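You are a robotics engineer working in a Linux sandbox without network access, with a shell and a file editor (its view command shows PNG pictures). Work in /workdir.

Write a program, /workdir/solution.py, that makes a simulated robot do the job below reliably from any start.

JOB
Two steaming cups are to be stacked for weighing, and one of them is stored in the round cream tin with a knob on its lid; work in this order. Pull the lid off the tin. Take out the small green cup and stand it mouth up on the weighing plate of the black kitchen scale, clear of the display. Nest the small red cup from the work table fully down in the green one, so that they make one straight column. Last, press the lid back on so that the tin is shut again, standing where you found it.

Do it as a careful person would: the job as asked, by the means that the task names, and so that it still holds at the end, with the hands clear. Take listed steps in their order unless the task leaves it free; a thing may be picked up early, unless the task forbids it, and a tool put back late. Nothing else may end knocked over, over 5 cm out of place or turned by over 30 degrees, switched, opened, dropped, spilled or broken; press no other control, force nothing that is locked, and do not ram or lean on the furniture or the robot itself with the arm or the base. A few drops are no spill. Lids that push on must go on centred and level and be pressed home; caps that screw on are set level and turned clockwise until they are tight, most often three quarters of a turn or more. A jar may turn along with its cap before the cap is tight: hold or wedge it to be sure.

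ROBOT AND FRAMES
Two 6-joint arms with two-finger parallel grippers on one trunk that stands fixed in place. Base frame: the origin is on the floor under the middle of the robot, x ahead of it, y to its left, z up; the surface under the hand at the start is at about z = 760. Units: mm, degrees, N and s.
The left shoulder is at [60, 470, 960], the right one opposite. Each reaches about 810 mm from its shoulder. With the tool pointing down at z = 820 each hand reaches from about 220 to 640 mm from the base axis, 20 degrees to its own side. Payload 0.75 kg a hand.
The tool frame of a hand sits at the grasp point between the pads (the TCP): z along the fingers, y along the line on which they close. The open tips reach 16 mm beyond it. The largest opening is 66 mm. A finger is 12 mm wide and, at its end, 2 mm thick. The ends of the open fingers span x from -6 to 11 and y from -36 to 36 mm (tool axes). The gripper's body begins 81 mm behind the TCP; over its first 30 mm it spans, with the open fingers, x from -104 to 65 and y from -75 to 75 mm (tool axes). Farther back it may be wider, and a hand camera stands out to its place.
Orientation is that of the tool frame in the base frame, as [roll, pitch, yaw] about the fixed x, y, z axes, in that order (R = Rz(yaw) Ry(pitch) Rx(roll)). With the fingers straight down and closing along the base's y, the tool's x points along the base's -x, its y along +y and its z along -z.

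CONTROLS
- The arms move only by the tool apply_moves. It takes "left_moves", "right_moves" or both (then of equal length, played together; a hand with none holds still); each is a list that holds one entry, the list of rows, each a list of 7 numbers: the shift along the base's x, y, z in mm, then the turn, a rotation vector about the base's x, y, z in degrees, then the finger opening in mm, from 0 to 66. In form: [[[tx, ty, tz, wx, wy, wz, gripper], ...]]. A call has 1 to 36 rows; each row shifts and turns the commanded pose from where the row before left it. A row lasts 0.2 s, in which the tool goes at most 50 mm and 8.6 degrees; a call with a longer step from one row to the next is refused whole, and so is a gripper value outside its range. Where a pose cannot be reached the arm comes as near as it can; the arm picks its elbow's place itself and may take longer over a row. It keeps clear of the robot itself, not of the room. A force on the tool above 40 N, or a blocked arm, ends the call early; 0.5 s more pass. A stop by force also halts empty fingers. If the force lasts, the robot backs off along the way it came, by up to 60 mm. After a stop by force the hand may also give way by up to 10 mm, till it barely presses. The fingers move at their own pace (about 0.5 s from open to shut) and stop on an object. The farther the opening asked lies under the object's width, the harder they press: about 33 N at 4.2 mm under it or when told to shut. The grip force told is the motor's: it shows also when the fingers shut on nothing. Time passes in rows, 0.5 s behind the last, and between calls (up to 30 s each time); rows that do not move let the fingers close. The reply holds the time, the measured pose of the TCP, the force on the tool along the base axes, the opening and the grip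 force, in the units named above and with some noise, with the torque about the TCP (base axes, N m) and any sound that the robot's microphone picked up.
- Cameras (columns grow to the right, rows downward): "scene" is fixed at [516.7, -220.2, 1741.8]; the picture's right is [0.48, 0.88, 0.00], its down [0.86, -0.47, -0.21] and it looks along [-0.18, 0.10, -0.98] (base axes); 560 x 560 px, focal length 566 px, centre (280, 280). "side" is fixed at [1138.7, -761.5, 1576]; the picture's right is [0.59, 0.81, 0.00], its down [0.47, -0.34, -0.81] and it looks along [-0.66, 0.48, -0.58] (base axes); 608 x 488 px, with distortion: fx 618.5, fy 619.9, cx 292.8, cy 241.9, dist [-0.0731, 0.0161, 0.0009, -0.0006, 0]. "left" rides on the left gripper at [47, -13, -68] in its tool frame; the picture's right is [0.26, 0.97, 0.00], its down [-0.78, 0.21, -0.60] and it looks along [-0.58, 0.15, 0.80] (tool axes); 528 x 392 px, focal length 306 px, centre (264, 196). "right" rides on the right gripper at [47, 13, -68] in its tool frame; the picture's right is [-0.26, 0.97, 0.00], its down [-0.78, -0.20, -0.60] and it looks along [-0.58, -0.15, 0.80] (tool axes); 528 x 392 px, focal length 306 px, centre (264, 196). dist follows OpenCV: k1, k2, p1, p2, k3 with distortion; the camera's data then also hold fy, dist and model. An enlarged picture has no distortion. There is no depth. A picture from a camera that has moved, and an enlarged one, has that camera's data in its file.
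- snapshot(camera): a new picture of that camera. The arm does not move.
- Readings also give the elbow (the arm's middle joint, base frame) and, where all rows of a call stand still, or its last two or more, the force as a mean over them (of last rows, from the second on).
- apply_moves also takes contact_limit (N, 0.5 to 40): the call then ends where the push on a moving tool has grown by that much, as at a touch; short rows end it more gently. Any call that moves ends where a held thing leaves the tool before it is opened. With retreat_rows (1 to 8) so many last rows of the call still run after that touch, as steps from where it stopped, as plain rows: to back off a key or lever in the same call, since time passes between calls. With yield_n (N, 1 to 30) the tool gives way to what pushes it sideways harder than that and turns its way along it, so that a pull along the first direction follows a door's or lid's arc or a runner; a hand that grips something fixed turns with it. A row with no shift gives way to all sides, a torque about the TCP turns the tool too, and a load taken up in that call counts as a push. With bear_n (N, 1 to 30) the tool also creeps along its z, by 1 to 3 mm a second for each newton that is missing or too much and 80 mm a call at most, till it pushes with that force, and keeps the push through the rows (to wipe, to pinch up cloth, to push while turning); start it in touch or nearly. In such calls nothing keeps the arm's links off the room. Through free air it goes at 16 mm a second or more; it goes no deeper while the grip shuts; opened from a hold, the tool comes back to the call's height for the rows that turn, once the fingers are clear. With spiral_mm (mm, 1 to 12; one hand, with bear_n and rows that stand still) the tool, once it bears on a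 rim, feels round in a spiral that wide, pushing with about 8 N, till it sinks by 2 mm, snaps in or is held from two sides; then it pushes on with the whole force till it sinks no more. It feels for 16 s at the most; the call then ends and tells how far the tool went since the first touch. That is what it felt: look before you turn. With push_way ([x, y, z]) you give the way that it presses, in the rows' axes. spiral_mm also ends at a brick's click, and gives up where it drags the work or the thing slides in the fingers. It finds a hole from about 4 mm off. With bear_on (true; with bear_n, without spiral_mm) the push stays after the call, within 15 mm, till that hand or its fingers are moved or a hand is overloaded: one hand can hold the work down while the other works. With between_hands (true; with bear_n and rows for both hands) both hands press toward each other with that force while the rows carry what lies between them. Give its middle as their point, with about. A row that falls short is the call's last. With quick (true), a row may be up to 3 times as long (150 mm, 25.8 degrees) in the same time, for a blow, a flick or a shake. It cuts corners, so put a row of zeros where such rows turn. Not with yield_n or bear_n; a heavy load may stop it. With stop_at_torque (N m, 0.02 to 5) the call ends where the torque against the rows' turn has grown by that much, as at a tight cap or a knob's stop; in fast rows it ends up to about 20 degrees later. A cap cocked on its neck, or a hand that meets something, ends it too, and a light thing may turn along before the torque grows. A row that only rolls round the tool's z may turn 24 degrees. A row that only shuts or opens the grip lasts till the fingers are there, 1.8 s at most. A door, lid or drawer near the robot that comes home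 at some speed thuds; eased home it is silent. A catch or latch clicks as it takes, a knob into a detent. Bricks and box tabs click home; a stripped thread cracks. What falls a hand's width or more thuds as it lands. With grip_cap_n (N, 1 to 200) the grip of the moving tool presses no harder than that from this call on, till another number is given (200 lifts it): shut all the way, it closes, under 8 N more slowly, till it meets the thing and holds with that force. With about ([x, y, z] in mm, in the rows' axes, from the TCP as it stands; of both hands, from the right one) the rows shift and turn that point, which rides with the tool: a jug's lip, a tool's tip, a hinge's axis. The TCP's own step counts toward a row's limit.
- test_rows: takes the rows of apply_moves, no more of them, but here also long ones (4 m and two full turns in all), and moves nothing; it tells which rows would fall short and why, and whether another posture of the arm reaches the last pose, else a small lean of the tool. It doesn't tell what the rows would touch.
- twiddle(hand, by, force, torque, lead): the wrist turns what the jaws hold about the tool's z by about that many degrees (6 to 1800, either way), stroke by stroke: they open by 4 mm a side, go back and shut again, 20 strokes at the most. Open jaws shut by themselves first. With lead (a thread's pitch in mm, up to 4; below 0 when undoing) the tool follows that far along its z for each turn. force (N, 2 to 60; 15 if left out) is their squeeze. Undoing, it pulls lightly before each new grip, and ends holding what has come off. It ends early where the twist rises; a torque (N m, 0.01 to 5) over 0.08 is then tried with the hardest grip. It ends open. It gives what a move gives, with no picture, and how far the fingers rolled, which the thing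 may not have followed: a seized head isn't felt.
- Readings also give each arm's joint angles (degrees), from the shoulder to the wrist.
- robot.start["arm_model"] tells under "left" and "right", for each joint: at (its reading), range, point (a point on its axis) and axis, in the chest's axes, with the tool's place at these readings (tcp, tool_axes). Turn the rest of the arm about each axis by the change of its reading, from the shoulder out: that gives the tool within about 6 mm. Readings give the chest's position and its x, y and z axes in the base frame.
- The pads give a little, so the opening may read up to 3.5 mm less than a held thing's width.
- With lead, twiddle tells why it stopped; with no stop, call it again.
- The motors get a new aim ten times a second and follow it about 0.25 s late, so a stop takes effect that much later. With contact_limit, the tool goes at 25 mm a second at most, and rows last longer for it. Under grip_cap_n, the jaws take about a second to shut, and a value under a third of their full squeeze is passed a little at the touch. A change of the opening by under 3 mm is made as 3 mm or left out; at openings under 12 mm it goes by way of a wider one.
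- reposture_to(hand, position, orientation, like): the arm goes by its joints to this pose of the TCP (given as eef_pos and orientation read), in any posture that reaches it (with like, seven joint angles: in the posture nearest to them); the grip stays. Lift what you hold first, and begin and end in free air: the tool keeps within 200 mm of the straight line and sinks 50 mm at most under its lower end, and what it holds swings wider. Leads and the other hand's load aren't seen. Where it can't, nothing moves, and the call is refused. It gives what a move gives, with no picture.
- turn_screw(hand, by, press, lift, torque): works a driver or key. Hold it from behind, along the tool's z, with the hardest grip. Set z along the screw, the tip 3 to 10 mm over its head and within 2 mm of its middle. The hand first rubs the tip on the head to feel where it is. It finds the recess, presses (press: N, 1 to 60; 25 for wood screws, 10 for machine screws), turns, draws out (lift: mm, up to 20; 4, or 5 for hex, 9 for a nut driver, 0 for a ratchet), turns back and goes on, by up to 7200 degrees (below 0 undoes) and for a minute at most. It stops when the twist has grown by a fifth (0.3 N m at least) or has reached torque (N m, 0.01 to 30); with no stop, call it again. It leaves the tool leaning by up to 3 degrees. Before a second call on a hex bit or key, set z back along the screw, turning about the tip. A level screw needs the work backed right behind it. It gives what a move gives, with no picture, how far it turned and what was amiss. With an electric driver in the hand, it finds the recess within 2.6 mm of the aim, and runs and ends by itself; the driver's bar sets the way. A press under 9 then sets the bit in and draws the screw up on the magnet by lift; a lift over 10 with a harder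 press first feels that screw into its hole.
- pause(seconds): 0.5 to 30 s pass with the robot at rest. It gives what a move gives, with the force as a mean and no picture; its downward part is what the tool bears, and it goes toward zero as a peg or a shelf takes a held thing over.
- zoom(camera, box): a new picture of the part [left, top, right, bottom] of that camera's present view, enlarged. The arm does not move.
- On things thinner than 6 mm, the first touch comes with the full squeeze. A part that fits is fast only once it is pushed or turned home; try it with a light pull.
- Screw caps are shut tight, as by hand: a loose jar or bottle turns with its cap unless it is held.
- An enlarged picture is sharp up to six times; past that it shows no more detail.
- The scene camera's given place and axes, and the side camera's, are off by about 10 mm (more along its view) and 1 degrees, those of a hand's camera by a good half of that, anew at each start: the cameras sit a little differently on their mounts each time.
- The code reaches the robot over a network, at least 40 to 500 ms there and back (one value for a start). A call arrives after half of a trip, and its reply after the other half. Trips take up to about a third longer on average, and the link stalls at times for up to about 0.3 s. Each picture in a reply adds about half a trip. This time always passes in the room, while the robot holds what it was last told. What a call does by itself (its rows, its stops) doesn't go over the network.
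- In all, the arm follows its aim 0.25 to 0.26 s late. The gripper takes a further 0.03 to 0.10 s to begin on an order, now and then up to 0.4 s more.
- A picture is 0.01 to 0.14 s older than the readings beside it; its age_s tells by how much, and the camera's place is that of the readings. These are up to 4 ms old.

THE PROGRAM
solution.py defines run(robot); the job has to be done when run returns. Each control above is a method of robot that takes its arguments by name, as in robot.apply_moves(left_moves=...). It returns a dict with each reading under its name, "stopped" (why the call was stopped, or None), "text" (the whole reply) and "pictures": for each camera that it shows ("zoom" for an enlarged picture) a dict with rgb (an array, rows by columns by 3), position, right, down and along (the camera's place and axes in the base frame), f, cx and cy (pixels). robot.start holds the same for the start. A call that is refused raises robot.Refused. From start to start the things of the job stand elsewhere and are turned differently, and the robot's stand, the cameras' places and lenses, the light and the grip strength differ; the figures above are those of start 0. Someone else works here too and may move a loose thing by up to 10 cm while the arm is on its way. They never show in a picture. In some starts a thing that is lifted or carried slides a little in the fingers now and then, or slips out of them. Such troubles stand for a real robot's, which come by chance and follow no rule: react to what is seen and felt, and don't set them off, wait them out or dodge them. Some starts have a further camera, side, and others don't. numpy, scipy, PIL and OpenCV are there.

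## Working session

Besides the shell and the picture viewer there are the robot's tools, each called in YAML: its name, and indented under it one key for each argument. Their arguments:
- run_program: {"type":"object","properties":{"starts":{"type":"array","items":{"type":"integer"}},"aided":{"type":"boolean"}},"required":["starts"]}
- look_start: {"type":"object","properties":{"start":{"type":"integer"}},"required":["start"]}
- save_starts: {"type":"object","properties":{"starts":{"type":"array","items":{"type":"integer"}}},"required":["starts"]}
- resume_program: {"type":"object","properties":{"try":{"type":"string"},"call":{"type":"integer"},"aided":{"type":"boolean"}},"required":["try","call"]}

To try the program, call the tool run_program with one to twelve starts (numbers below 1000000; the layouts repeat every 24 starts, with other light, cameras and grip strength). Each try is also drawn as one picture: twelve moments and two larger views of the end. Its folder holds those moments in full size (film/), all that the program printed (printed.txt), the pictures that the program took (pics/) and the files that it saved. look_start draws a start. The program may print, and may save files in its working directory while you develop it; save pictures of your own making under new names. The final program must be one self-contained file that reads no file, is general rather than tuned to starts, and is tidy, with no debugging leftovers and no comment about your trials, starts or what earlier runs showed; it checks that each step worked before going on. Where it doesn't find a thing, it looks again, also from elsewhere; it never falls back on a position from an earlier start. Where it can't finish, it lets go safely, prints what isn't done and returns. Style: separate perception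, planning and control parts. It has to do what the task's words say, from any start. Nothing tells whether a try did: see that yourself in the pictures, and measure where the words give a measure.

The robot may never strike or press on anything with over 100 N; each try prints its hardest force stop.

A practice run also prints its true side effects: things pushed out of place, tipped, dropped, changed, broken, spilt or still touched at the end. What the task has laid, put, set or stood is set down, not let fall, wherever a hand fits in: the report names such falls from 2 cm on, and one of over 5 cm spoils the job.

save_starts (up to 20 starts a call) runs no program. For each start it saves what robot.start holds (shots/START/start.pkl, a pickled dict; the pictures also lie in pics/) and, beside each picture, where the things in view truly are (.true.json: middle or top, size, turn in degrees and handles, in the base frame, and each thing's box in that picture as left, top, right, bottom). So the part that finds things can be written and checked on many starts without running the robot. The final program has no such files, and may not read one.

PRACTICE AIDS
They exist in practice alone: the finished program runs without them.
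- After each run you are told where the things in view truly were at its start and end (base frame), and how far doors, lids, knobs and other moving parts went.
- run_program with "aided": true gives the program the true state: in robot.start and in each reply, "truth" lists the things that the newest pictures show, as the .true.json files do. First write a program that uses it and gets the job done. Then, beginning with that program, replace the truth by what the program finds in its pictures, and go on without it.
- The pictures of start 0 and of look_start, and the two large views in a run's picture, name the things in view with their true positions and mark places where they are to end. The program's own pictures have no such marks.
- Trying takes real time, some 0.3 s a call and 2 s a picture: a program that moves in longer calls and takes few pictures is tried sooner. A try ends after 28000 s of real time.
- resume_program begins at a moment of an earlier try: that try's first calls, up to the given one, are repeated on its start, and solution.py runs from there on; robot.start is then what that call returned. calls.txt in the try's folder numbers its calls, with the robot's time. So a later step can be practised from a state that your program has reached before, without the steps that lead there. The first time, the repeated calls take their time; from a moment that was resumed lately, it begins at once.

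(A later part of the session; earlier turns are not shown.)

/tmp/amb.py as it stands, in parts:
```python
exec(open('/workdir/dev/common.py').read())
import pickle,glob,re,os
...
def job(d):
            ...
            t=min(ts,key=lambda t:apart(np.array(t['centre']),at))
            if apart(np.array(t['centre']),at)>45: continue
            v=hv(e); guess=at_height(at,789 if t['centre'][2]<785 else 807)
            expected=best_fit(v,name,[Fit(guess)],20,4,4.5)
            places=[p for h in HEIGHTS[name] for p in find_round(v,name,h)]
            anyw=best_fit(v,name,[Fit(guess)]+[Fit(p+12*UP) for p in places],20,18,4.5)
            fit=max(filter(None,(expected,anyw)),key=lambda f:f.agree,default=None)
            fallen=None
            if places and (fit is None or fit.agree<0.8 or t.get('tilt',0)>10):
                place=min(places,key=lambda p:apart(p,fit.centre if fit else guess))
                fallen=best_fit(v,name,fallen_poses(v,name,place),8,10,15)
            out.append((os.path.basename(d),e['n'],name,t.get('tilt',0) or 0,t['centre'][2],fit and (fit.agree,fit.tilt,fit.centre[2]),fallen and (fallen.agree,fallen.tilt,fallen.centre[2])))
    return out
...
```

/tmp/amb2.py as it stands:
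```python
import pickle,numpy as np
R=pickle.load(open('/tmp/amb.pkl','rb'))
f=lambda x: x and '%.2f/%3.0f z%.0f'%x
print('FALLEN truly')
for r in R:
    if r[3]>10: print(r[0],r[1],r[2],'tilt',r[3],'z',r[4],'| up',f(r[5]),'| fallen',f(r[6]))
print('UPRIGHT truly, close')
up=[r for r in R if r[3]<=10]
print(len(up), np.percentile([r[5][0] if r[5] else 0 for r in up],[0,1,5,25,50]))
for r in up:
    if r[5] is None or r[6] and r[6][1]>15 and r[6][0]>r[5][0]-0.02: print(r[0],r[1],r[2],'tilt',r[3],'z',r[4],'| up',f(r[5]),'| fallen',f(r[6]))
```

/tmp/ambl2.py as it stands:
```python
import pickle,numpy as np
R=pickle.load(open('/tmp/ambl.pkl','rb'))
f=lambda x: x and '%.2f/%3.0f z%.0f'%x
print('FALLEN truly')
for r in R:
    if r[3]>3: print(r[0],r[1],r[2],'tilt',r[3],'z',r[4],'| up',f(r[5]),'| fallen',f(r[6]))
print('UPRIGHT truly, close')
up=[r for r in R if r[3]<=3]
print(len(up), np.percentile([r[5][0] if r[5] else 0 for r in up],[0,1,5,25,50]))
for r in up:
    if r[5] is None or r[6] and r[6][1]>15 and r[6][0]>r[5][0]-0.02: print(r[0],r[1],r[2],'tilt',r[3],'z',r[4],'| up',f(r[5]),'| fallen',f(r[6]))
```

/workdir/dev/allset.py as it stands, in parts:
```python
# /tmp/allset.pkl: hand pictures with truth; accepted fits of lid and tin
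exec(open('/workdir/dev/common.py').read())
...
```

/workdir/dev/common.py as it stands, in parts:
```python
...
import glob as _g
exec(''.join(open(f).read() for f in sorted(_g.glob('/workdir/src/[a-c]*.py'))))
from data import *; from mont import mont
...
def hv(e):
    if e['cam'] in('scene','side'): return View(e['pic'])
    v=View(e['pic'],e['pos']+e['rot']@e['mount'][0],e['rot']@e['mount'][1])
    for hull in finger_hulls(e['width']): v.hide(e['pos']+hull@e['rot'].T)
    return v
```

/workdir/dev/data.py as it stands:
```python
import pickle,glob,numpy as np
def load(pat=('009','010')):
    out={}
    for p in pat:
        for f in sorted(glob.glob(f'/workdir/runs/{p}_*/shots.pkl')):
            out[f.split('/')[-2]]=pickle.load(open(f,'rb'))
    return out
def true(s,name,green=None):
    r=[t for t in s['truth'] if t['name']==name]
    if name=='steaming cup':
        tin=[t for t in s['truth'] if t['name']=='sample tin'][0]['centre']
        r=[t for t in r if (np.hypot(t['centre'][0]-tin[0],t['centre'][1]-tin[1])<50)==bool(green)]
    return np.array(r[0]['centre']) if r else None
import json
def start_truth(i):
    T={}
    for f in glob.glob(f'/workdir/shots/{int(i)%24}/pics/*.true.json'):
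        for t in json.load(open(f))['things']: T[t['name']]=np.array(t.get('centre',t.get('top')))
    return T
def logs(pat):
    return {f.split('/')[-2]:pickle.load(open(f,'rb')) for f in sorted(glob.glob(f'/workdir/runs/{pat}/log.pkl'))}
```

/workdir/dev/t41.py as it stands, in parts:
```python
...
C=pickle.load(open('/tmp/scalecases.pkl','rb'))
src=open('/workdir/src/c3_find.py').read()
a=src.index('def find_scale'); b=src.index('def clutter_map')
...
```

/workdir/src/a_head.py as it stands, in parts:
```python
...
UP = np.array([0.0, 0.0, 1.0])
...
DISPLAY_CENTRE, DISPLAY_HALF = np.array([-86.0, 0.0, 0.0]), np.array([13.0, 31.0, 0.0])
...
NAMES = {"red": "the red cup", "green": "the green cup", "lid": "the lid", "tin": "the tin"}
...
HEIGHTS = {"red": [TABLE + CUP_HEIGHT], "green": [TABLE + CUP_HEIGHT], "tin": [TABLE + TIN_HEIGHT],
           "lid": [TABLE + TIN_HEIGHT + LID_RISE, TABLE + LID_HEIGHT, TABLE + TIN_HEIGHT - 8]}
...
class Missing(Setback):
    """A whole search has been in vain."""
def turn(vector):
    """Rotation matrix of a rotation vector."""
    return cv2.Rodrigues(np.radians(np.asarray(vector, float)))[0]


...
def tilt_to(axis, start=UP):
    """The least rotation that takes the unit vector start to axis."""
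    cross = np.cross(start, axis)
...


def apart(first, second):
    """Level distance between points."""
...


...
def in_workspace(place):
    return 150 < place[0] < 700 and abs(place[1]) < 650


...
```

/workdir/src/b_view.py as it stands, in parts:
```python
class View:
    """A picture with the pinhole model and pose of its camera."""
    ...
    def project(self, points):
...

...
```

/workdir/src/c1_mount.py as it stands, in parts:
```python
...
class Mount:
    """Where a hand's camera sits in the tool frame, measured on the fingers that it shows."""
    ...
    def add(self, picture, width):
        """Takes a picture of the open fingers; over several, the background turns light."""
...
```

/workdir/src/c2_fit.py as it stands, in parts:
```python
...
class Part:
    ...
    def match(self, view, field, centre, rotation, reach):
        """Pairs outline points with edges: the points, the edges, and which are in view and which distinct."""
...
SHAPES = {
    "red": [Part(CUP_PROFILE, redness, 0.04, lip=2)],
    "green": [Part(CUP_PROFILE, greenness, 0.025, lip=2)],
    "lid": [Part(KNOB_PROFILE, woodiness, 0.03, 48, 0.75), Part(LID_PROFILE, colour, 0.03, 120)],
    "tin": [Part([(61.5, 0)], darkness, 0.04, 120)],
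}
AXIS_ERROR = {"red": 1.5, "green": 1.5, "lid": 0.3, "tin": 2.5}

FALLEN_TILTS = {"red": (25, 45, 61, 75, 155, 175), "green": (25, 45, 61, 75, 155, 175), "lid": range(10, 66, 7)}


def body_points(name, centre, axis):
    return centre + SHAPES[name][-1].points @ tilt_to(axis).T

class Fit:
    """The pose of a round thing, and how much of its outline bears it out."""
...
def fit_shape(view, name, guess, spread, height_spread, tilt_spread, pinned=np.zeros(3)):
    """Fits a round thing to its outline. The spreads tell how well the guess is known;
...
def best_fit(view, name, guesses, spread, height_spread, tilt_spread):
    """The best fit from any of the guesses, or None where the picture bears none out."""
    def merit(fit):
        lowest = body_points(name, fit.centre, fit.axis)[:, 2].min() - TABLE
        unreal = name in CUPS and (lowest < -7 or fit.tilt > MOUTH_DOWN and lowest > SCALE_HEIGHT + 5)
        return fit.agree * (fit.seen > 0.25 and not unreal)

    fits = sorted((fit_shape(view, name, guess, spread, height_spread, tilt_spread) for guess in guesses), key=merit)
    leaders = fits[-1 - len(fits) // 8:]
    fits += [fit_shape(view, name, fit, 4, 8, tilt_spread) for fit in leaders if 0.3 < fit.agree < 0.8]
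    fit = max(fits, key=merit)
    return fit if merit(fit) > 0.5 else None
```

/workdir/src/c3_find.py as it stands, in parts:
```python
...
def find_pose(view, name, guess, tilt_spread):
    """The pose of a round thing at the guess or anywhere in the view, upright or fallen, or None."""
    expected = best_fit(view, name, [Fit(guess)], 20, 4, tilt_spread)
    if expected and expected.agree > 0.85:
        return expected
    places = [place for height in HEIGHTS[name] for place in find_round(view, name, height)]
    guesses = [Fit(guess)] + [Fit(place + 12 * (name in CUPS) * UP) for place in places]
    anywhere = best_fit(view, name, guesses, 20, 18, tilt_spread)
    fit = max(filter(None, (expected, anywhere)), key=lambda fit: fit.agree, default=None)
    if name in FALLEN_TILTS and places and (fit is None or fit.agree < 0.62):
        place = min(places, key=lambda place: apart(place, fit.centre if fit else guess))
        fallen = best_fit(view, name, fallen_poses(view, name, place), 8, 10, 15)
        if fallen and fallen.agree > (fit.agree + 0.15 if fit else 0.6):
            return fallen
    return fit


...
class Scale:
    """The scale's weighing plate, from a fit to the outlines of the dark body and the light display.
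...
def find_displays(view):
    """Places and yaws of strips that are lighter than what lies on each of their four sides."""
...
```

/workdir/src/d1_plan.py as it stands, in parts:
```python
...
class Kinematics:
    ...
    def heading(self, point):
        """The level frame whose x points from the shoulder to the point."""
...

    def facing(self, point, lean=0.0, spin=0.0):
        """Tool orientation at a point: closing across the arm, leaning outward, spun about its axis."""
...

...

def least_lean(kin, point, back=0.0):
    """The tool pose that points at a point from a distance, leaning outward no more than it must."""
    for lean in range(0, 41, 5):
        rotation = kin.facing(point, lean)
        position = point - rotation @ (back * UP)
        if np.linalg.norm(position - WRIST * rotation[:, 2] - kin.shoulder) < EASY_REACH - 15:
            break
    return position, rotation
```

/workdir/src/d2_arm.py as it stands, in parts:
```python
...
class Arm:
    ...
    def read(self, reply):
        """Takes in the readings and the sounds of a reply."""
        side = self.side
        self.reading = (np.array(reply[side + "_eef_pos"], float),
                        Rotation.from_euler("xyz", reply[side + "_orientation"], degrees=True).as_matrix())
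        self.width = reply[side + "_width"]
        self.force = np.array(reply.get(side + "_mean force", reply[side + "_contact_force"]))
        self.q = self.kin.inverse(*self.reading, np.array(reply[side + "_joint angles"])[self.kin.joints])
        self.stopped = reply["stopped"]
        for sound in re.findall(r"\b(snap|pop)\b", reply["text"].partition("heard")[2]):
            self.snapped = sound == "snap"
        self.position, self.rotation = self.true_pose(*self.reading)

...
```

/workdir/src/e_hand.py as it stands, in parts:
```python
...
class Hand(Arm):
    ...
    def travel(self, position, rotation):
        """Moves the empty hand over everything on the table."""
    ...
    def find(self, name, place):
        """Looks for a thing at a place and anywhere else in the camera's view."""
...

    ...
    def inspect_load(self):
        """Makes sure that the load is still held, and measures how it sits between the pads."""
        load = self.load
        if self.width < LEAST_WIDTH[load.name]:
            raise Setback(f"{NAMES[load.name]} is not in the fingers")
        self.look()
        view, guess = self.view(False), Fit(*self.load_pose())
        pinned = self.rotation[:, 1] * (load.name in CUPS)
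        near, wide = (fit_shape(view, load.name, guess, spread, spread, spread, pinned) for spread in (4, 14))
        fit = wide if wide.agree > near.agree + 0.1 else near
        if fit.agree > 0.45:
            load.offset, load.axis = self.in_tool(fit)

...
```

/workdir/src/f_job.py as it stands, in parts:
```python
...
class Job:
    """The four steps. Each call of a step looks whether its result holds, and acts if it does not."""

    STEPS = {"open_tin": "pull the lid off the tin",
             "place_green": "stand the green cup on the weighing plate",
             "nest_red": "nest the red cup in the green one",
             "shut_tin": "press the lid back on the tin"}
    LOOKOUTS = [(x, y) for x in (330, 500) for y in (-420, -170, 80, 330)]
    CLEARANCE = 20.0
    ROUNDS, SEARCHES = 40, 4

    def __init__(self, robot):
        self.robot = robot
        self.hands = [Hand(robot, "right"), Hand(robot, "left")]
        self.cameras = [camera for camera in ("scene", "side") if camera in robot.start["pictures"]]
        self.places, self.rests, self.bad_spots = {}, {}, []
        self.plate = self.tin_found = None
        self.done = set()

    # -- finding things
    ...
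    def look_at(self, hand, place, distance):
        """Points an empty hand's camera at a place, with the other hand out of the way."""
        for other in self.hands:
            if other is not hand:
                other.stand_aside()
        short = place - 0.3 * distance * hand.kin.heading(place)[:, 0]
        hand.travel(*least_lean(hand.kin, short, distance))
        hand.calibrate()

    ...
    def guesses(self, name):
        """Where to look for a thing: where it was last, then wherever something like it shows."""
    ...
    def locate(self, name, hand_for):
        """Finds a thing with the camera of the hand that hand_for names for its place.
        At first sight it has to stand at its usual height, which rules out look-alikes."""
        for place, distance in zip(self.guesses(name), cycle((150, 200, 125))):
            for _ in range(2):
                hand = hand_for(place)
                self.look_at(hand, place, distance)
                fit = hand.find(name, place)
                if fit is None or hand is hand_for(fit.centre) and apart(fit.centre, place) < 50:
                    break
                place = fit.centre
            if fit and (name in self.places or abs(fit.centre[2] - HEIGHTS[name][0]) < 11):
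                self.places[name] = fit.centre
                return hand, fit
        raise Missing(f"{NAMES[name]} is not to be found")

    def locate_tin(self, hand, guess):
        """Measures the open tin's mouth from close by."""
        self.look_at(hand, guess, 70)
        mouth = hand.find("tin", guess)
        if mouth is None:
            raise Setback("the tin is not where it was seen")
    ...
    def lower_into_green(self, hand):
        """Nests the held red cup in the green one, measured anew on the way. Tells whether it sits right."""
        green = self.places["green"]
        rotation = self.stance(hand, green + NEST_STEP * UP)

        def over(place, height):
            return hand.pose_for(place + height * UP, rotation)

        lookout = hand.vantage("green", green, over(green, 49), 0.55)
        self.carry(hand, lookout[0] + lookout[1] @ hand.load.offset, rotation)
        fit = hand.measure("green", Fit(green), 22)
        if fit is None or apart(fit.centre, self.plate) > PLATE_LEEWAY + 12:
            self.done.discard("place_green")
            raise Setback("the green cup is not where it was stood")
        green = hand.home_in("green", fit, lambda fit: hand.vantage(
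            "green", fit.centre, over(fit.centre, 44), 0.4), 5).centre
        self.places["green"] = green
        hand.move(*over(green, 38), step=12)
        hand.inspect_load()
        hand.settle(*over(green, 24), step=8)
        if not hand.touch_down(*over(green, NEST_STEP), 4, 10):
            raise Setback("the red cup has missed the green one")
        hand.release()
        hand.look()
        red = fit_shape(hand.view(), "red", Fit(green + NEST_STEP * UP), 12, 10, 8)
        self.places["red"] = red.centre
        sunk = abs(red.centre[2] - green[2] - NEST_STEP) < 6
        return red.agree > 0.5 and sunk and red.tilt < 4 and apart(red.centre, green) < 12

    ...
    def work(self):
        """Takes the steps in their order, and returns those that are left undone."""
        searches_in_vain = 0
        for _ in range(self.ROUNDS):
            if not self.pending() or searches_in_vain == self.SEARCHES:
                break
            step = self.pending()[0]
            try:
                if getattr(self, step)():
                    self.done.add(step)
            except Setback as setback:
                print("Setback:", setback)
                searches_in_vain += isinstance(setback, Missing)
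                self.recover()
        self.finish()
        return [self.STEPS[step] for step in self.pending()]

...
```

View /workdir/view/a.png

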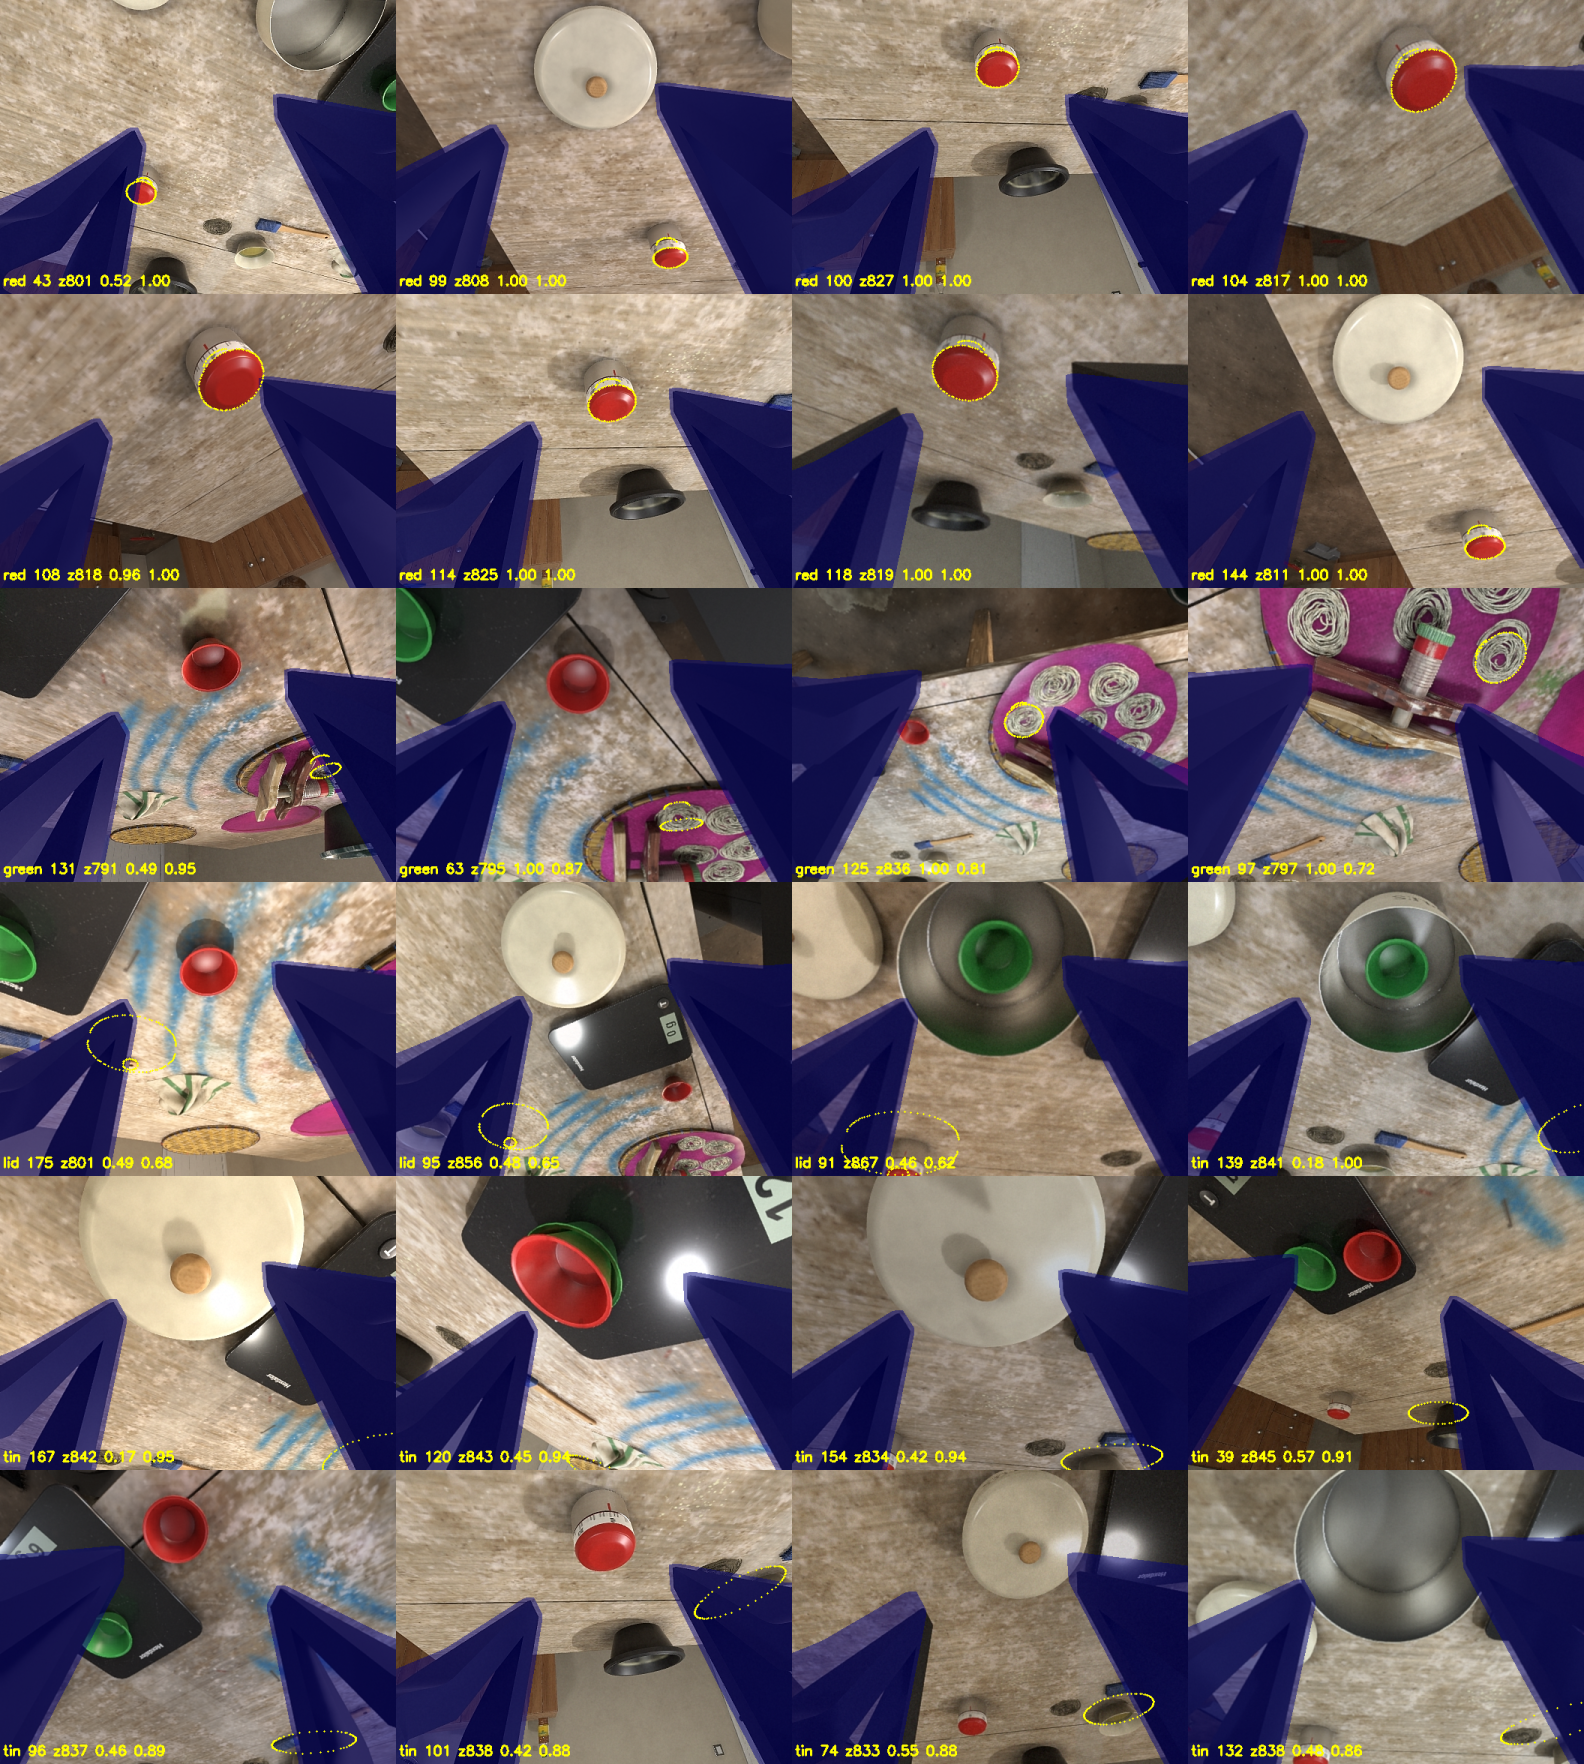

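```bash
cd /workdir && cat > /tmp/ev5.py <<'EOF'
exec(open('/workdir/dev/common.py').read())
import pickle
P,N=pickle.load(open('/tmp/allset.pkl','rb')); R,Q=pickle.load(open('/tmp/ev3_new.pkl','rb'))
ims=[]
for i in np.argsort([r[3] for r in R])[:8]:
    s=P[i]; e=s['e']; v=hv(e); c=R[i][0]
    a=e['rot']@e['load'][2] if s['held'] else UP
    f=fit_shape(v,'lid',Fit(c,a),3,3,3.5); Rm=tilt_to(f.axis); im=v.rgb[:,:,::-1].copy()
    for p in SHAPES['lid']:
        pts,ed,vis,dis=p.match(v,np.ascontiguousarray(p.field(v)),f.centre,Rm,2); px=v.project(f.centre+pts@Rm.T); res=((ed-px)*p.normals).sum(1)
        for q,sh,d,r in zip(px,vis,dis,res):
            if sh: cv2.circle(im,tuple(np.rint(q).astype(int)),1,(0,160,0) if d and abs(r)<1.2 else ((255,0,255) if d else (255,0,0)),-1)
    cv2.putText(im,f"{e['run'][9:]}#{e['n']} {s['tag']} {R[i][3]:.2f} {f.agree:.2f}",(4,380),0,0.6,(0,255,255),2); ims.append(im)
cv2.imwrite('/workdir/view/a.png',np.vstack([np.hstack(ims[i:i+4]) for i in (0,4)]))
EOF
python /tmp/ev5.py; sed -i 's/fit.agree<0.8 or/fit.agree<0.93 or/' /tmp/amb.py; timeout 500 python /tmp/amb.py; python /tmp/amb2.py | head -40
```

```text
482
FALLEN truly
027_start38 120 red tilt 61 z 783.0 | up None | fallen 1.00/ 60 z788
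028_start24 78 green tilt 71 z 783.0 | up None | fallen 0.88/ 71 z787
028_start24 86 green tilt 47 z 783.0 | up None | fallen 1.00/ 46 z795
029_start30 89 green tilt 155 z 784.0 | up 0.61/ 13 z788 | fallen 0.73/163 z769
029_start30 137 green tilt 155 z 784.0 | up 0.66/ 11 z788 | fallen 0.86/154 z772
029_start30 281 green tilt 155 z 784.0 | up None | fallen 0.84/155 z772
029_start30 628 green tilt 155 z 784.0 | up 0.52/  7 z787 | fallen 0.87/155 z773
029_start30 638 green tilt 155 z 784.0 | up None | fallen 0.86/154 z773
029_start30 700 green tilt 155 z 784.0 | up None | fallen 0.86/155 z773
029_start30 711 green tilt 155 z 784.0 | up None | fallen 0.82/162 z769
029_start30 889 green tilt 155 z 784.0 | up 0.70/ 13 z785 | fallen 0.81/164 z768
029_start30 914 green tilt 61 z 783.0 | up None | fallen 0.72/ 60 z788
UPRIGHT truly, close
470 [0.57777778 0.77433333 1.         1.         1.        ]
028_start25 79 green tilt 0 z 779.0 | up 0.82/  1 z793 | fallen 0.82/ 45 z792
028_start28 85 green tilt 0 z 779.0 | up 0.77/  0 z793 | fallen 0.81/ 49 z791
029_start29 82 green tilt 0 z 775.0 | up 0.78/  1 z792 | fallen 0.78/ 61 z789
029_start30 924 green tilt 0 z 775.0 | up 0.81/  1 z790 | fallen 0.81/ 37 z789
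029_start31 87 green tilt 0 z 775.0 | up 0.76/  1 z789 | fallen 0.76/ 48 z786
029_start31 91 green tilt 0 z 775.0 | up 0.70/  1 z790 | fallen 0.72/ 48 z788
034_start52 153 red tilt 0 z 793.0 | up 0.60/  1 z805 | fallen 1.00/ 25 z829
034_start52 184 red tilt 0 z 793.0 | up 0.58/  2 z804 | fallen 1.00/ 25 z829
```

View /workdir/view/a.png

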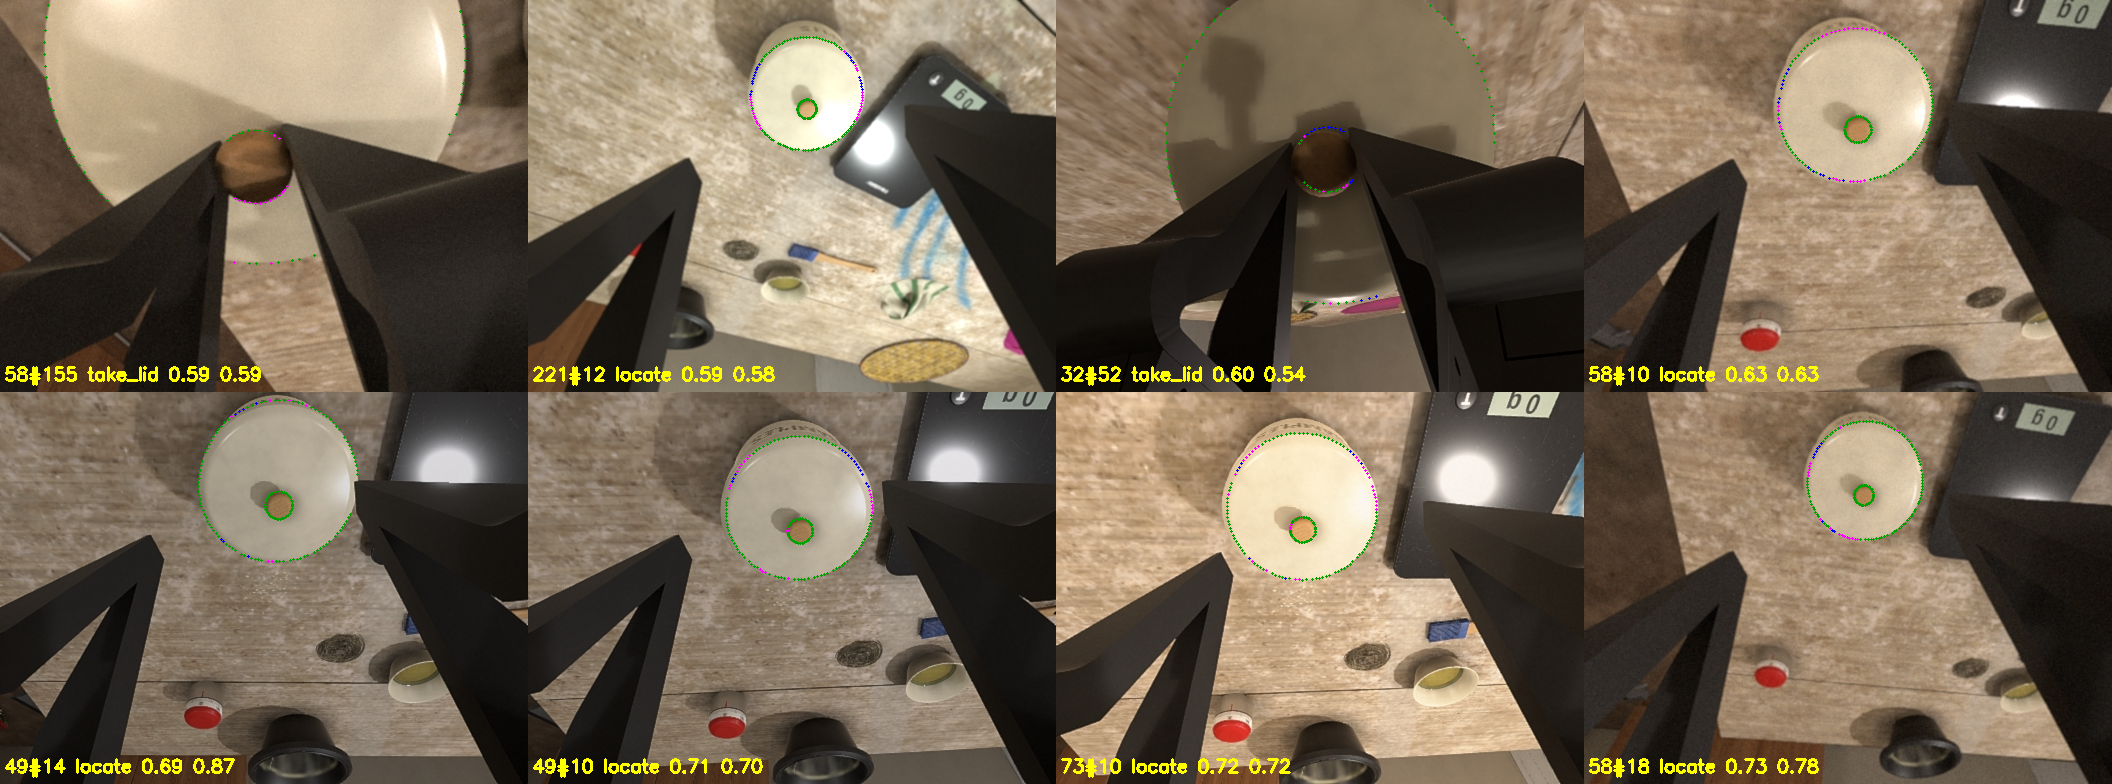

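```bash
cd /workdir && python - <<'EOF'
def sub(p,a,b):
    s=open(p).read(); assert s.count(a)==1,(p,a,s.count(a)); open(p,'w').write(s.replace(a,b))
sub('src/c2_fit.py','''AXIS_ERROR = {"red": 1.5, "green": 1.5, "lid": 0.3, "tin": 2.5}

FALLEN''','''AXIS_ERROR = {"red": 1.5, "green": 1.5, "lid": 0.3, "tin": 2.5}

# For a fit to count: the least share of its outline in view, and the least share of that with an edge.
LEAST_SEEN = {"red": 0.25, "green": 0.25, "lid": 0.12, "tin": 0.4}
LEAST_AGREE = {"red": 0.65, "green": 0.65, "lid": 0.58, "tin": 0.8}

FALLEN''')
sub('src/c2_fit.py','''        return fit.agree * (fit.seen > 0.25 and not unreal)''','''        return fit.agree * (fit.seen > LEAST_SEEN[name] and in_workspace(fit.centre) and not unreal)''')
sub('src/c2_fit.py','if 0.3 < fit.agree < 0.8]','if 0.3 < fit.agree < 0.92]')
sub('src/c2_fit.py','return fit if merit(fit) > 0.5 else None','return fit if merit(fit) > LEAST_AGREE[name] else None')
sub('src/c3_find.py','expected.agree > 0.85','expected.agree > 0.9')
sub('src/c3_find.py',"(fit is None or fit.agree < 0.62)","(fit is None or fit.agree < 0.85)")
sub('src/c3_find.py',"(fit.agree + 0.15 if fit else 0.6)","(fit.agree + 0.1 if fit else 0.7)")
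sub('src/e_hand.py','if fit.agree > 0.45:','if fit.agree > LEAST_AGREE[load.name]:')
sub('src/f_job.py','return red.agree > 0.5 and sunk','return red.agree > LEAST_AGREE["red"] and sunk')
sub('src/d1_plan.py','''def least_lean(kin, point, back=0.0):
    """The tool pose that points at a point from a distance, leaning outward no more than it must."""
    for lean in range(0, 41, 5):
        rotation = kin.facing(point, lean)
        position = point - rotation @ (back * UP)
''','''def plan_look(kin, place, distance, spin):
    """The tool pose that shows a place beyond the fingers, leaning outward no more than it must."""
    point = place + 0.3 * distance * kin.facing(place, spin=spin)[:, 0]
    for lean in range(0, 41, 5):
        rotation = kin.facing(point, lean, spin)
        position = point - rotation @ (distance * UP)
''')
sub('src/f_job.py','''        """Points an empty hand's camera at a place, with the other hand out of the way."""
''','''        """Points an empty hand's camera at a place, with the other hand out of the way.
        Where a step meets setback after setback, it looks from other sides."""
''')
sub('src/f_job.py','''        short = place - 0.3 * distance * hand.kin.heading(place)[:, 0]
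        hand.travel(*least_lean(hand.kin, short, distance))
''','''        hand.travel(*plan_look(hand.kin, place, distance, self.LOOK_SPINS[self.setbacks % len(self.LOOK_SPINS)]))
''')
sub('src/f_job.py','''    CLEARANCE = 20.0
''','''    LOOK_SPINS = (0, 0, 35, -35)
    CLEARANCE = 20.0
''')
sub('src/f_job.py','''        self.done = set()
''','''        self.done, self.setbacks = set(), 0
''')
sub('src/f_job.py','''                    self.done.add(step)
            except Setback as setback:
                print("Setback:", setback)
''','''                    self.done.add(step)
                    self.setbacks = 0
            except Setback as setback:
                print("Setback:", setback)
                self.setbacks += 1
''')
sub('src/f_job.py','''        """Finds a thing with the camera of the hand that hand_for names for its place.
        At first sight it has to stand at its usual height, which rules out look-alikes."""
        for place, distance in zip(self.guesses(name), cycle((150, 200, 125))):
            for _ in range(2):
                hand = hand_for(place)
                self.look_at(hand, place, distance)
                fit = hand.find(name, place)
                if fit is None or hand is hand_for(fit.centre) and apart(fit.centre, place) < 50:
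                    break
                place = fit.centre
            if fit and (name in self.places or abs(fit.centre[2] - HEIGHTS[name][0]) < 11):
                self.places[name] = fit.centre
                return hand, fit
        raise Missing(f"{NAMES[name]} is not to be found")
''','''        """Finds a thing with the camera of the hand that hand_for names for its place.
        At first sight it has to stand at its usual height, which rules out look-alikes."""
        for place, distance in zip(self.guesses(name), cycle((150, 200, 125))):
            hand, fit = self.examine(name, place, distance, hand_for)
            if fit and (name in self.places or abs(fit.centre[2] - HEIGHTS[name][0]) < 11):
                self.places[name] = fit.centre
                return hand, fit
        raise Missing(f"{NAMES[name]} is not to be found")

    def examine(self, name, place, distance, hand_for):
        """Looks for a thing at a place. What shows off to the side counts only once it has been looked at."""
        for looks in range(3):
            hand = hand_for(place)
            self.look_at(hand, place, distance)
            fit = hand.find(name, place)
            if fit is None or apart(fit.centre, place) < 50 and (looks or hand is hand_for(fit.centre)):
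                return hand, fit
            place = fit.centre
        return hand, None
''')
EOF
grep -n "least_lean" src/*.py; grep -ln "find_scale" dev/t*.py | tail -3; grep -ln "Mount(" dev/t*.py | tail -3; timeout 500 python /tmp/ambl.py; python /tmp/ambl2.py | grep -v "031_start32" | head -40
```

```text
dev/t43.py
dev/t44.py
dev/t6.py
655
FALLEN truly
030_start32 215 lid tilt 52 z 825.0 | up None | fallen 1.00/ 52 z835
030_start32 279 lid tilt 52 z 825.0 | up None | fallen 0.99/ 52 z835
030_start32 287 lid tilt 52 z 825.0 | up None | fallen 0.99/ 52 z836
030_start32 406 lid tilt 52 z 825.0 | up None | fallen 0.97/ 52 z836
030_start32 1308 lid tilt 52 z 825.0 | up None | fallen 0.99/ 54 z838
031_start33 42 lid tilt 49 z 824.0 | up None | fallen 0.97/ 49 z836
031_start33 46 lid tilt 49 z 824.0 | up None | fallen 1.00/ 49 z836
031_start39 38 lid tilt 57 z 827.0 | up None | fallen None
031_start39 48 lid tilt 57 z 827.0 | up None | fallen 0.98/ 57 z837
031_start39 64 lid tilt 46 z 822.0 | up None | fallen 0.97/ 46 z835
031_start39 74 lid tilt 46 z 822.0 | up None | fallen 0.98/ 46 z835
032_start32 38 lid tilt 51 z 825.0 | up None | fallen 0.94/ 51 z836
032_start32 40 lid tilt 51 z 825.0 | up None | fallen 0.97/ 51 z835
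032_start39 38 lid tilt 56 z 827.0 | up None | fallen 0.96/ 56 z837
032_start39 40 lid tilt 56 z 827.0 | up None | fallen 0.92/ 57 z837
032_start43 36 lid tilt 48 z 824.0 | up None | fallen 0.89/ 48 z834
032_start43 38 lid tilt 48 z 824.0 | up None | fallen 0.99/ 48 z835
033_start46 159 lid tilt 12 z 857.0 | up 0.98/ 12 z874 | fallen 0.98/ 12 z874
033_start46 161 lid tilt 12 z 857.0 | up 1.00/ 12 z874 | fallen 1.00/ 12 z874
033_start47 161 lid tilt 55 z 827.0 | up None | fallen 0.97/ 54 z835
033_start47 163 lid tilt 55 z 827.0 | up None | fallen 0.92/ 54 z834
UPRIGHT truly, close
556 [0.61052632 0.79166667 0.825      0.89166667 0.95      ]
```

```bash
cd /workdir && cat dev/t44.py; cat dev/t43.py | head -30; cat dev/t6.py
```

```text
from common import *
import pickle,os
C=pickle.load(open('/tmp/scalecases.pkl','rb'))
seen=set();R={}
for d,s,n,cam,tag,pic,T in C:
    if cam in('scene','side'):
        if (s,cam) in seen: continue
        seen.add((s,cam))
    v=View(pic) if cam in('scene','side') else hv(pic)
    sc=find_scale(v); R.setdefault(cam if cam in('scene','side') else 'hand',[]).append(-1 if sc is None else int(apart(sc.plate,T)))
for i in sorted(int(x) for x in os.listdir('/workdir/shots')):
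    S=pickle.load(open(f'/workdir/shots/{i}/start.pkl','rb')); T=start_truth(i)['kitchen scale pan']
    for cam in('scene','side'):
        sc=find_scale(View(S['pictures'][cam])); R.setdefault('start '+cam,[]).append(-1 if sc is None else int(apart(sc.plate,T)))
for k,r in R.items(): print(k,len(r),'none',r.count(-1),sorted(r)[-6:])
from common import *
import pickle,sys,time
C=pickle.load(open('/tmp/scalecases.pkl','rb'))
src=open('new_scale.py').read(); exec(src)
V=[];seen=set()
for d,s,n,cam,tag,pic,T in C:
    if cam in('scene','side'):
        if (s,cam) in seen: continue
        seen.add((s,cam))
    v=View(pic) if cam in('scene','side') else hv(pic)
    sc=find_scale(v,0.3)
    if sc and abs((sc.parts[2]+180)%360-180)<10: V.append((cam,v,sc.plate-[18,0,0],sc.parts[2]))
for drop in (15,10,6,2):
    exec(src.replace('(SCALE_HEIGHT - 3)',str(drop)))
    out={}
    for cam,v,c,y in V: out.setdefault(cam if cam in('scene','side') else 'hand',[]).append(Scale(v,c,y).parts)
    print(drop,{k:(len(p),np.percentile(np.array(p)[:,0],[5,50]).round(2).tolist(),np.median(np.array(p)[:,1]).round(2).item(),np.median(np.array(p)[:,3]).round(1).item()) for k,p in out.items()})
import re
E=[]
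for f in glob.glob('/workdir/runs/0[23]*/dbg.txt'):
    m=re.search(r'plate \[\s*(\S+)\s+(\S+)',open(f).read()); s=int(f.split('start')[1].split('/')[0])
    if m: E.append((int(apart(np.r_[float(m.group(1)),float(m.group(2)),0],start_truth(s)['kitchen scale pan'])),f.split('/')[-2]))
print(sorted(E)[-14:],np.median([e[0] for e in E]))
from common import *
import json
for i in range(24):
    st=pickle.load(open(f'/workdir/shots/{i}/start.pkl','rb')); T={}
    for f in glob.glob(f'/workdir/shots/{i}/pics/*.true.json'):
        for t in json.load(open(f))['things']: T[t['name']]=np.array(t.get('centre',t.get('top')))
    for cam in ('scene','side'):
        v=View(st['pictures'][cam]); t=time.time()
        lid=find_round(v,'lid',[865]); red=find_round(v,'red',[789]); sc=find_scale(v); gr=find_round(v,'green',[793]); tin=find_round(v,'tin',[840])
        e=lambda a,b: '%-18s'%(None if a is None else str(np.round((a-b)[:2])))
        print(i,cam,'lid',e(lid,T['lid']),'red',e(red,T['steaming cup']),'scale',e(sc and sc.plate,T['kitchen scale pan']),sc and '%.0f %.2f %.2f'%(sc.yaw,sc.agree,sc.score),gr,tin,'%.1fs'%(time.time()-t))
```

```bash
cd /workdir/dev && cat > t45.py <<'EOF'
from common import *
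import pickle,os,glob
from multiprocessing import Pool
cv2.setNumThreads(1)
C=pickle.load(open('/tmp/scalecases.pkl','rb'))
def all_scales(view):
    return [Scale(view, place - turn(UP * way) @ DISPLAY_CENTRE, way) for place, yaw in find_displays(view) for way in (yaw, yaw + 180)]
J=[];seen=set()
for k,(d,s,n,cam,tag,pic,T) in enumerate(C):
    if cam in('scene','side'):
        if (s,cam) in seen: continue
        seen.add((s,cam))
    J.append(('c',k))
J+=[('s',i,cam) for i in sorted(int(x) for x in os.listdir('/workdir/shots'))[::2] for cam in('scene','side')]
def job(j):
    if j[0]=='c':
        d,s,n,cam,tag,pic,T=C[j[1]]; v=View(pic) if cam in('scene','side') else hv(pic); key=cam if cam in('scene','side') else 'hand'
    else:
        S=pickle.load(open(f'/workdir/shots/{j[1]}/start.pkl','rb')); T=start_truth(j[1])['kitchen scale pan']; v=View(S['pictures'][j[2]]); key='start '+j[2]
    sc=all_scales(v); good=[s.agree for s in sc if apart(s.plate,T)<50]; bad=[s.agree for s in sc if apart(s.plate,T)>=50]
    return key,max(good,default=0),max(bad,default=0)
with Pool(2) as p: R=p.map(job,J)
np.set_printoptions(precision=2)
for k in sorted({r[0] for r in R}):
    g=np.array([r[1:] for r in R if r[0]==k]); print(k,len(g),'true',np.sort(g[:,0])[:8],np.median(g[:,0]),'false',np.sort(g[:,1])[-6:],'false wins',(g[:,1]>np.maximum(g[:,0],0.4)).sum())
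EOF
time timeout 550 python t45.py; cat > t46.py <<'EOF'
import sys
src=open('/workdir/dev/common.py').read()
if sys.argv[1]=='old': src=src.replace('/workdir/src/','/workdir/dev/old/')
exec(src)
import pickle,os
out=[]
for i in sorted(int(x) for x in os.listdir('/workdir/shots')):
    S=pickle.load(open(f'/workdir/shots/{i}/start.pkl','rb'))
    for side in('left','right'):
        R=Rotation.from_euler('xyz',S[side+'_orientation'],degrees=True).as_matrix()
        m=Mount(S['pictures'][side],np.array(S[side+'_eef_pos']),R); m.add(S['pictures'][side],S[side+'_width'])
        out.append((m.measured,m.position,m.axes))
pickle.dump(out,open(f'/tmp/m_{sys.argv[1]}.pkl','wb')); print(sum(o[0] for o in out),len(out))
EOF
python t46.py old & python t46.py new; wait; python - <<'EOF'
import pickle,numpy as np
a,b=(pickle.load(open(f'/tmp/m_{k}.pkl','rb')) for k in('old','new'))
d=[(np.linalg.norm(x[1]-y[1]),np.degrees(np.arccos(min(1,(np.trace(x[2].T@y[2])-1)/2)))) for x,y in zip(a,b) if x[0] and y[0]]
print(np.percentile(d,[50,90,100],axis=0))
EOF
```

```text
hand 30 true [0.   0.   0.   0.   0.   0.14 0.24 0.26] 0.520016339869281 false [0.29 0.31 0.31 0.32 0.35 0.62] false wins 1
scene 64 true [0.15 0.65 0.67 0.68 0.69 0.74 0.74 0.74] 0.875 false [0.38 0.39 0.39 0.43 0.44 0.58] false wins 0
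side 19 true [0.   0.   0.12 0.18 0.21 0.28 0.41 0.56] 0.5555555555555556 false [0.32 0.33 0.33 0.33 0.38 0.42] false wins 0
start scene 42 true [0.   0.   0.24 0.26 0.61 0.62 0.65 0.65] 0.8680555555555556 false [0.35 0.36 0.36 0.38 0.39 0.42] false wins 0
start side 42 true [0.   0.   0.06 0.09 0.12 0.5  0.54 0.54] 0.8194444444444444 false [0.4  0.41 0.42 0.42 0.46 0.47] false wins 0
71 168
66 168
[[0.02910637 0.        ]
 [0.06633146 0.69123519]
 [0.13109253 0.9297404 ]]
real	1m23.987s
user	2m43.309s
sys	0m1.354s
```

```bash
cd /workdir/dev && cat > t47.py <<'EOF'
exec(open('t45.py').read().split('def job')[0])
def job(j):
    d,s,n,cam,tag,pic,T=C[j[1]]; v=View(pic) if cam in('scene','side') else hv(pic)
    sc=all_scales(v); good=max([s.agree for s in sc if apart(s.plate,T)<50],default=0); bad=max([s for s in sc if apart(s.plate,T)>=50],key=lambda s:s.agree,default=None)
    if (cam=='scene' and good<0.5) or bad and bad.agree>0.5:
        im=v.rgb[:,:,::-1].copy()
        for s_ in sc:
            p=tuple(v.project(s_.plate).astype(int)); cv2.circle(im,p,4,(0,255,255),-1); cv2.putText(im,'%.2f'%s_.agree,p,0,0.5,(0,255,255),1)
        cv2.circle(im,tuple(v.project(T).astype(int)),4,(0,0,255),-1); print(d,s,n,cam,good,bad and (bad.agree,bad.plate),T,find_displays(v))
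        return cv2.resize(im,(640,640 if cam=='scene' else 480)) 
with Pool(2) as p: R=[r for r in p.map(job,[j for j in J if j[0]=='c']) if r is not None]
cv2.imwrite('/workdir/view/a.png',np.hstack([np.pad(r,((0,640-len(r)),(0,0),(0,0))) for r in R]))
EOF
python t47.py
```

```text
020_start3 3 3 scene 0.14705882352941177 (np.float64(0.18055555555555555), array([304.3,  32.5, 778. ])) [356.  90. 778.] [(array([259.,  93., 778.]), np.int64(0)), (array([217.,  69., 778.]), np.int64(160)), (array([214., 147., 778.]), np.int64(20)), (array([ 226., -135.,  778.]), np.int64(140))]
041_start60 60 4 right 0 (np.float64(0.6176470588235294), array([ 493.8, -131.4,  778. ])) [468. -79. 778.] [(array([ 391., -117.,  778.]), np.int64(170)), (array([ 235., -240.,  778.]), np.int64(160)), (array([ 337., -153.,  778.]), np.int64(140)), (array([ 412., -180.,  778.]), np.int64(70))]
025_start18 18 3 scene 1.0 (np.float64(0.5833333333333334), array([ 189.3, -283. ,  778. ])) [ 518. -124.  778.] [(array([ 406., -117.,  778.]), np.int64(0)), (array([ 130., -549.,  778.]), np.int64(20)), (array([ 178., -210.,  778.]), np.int64(80)), (array([ 574., -114.,  778.]), np.int64(0))]
```

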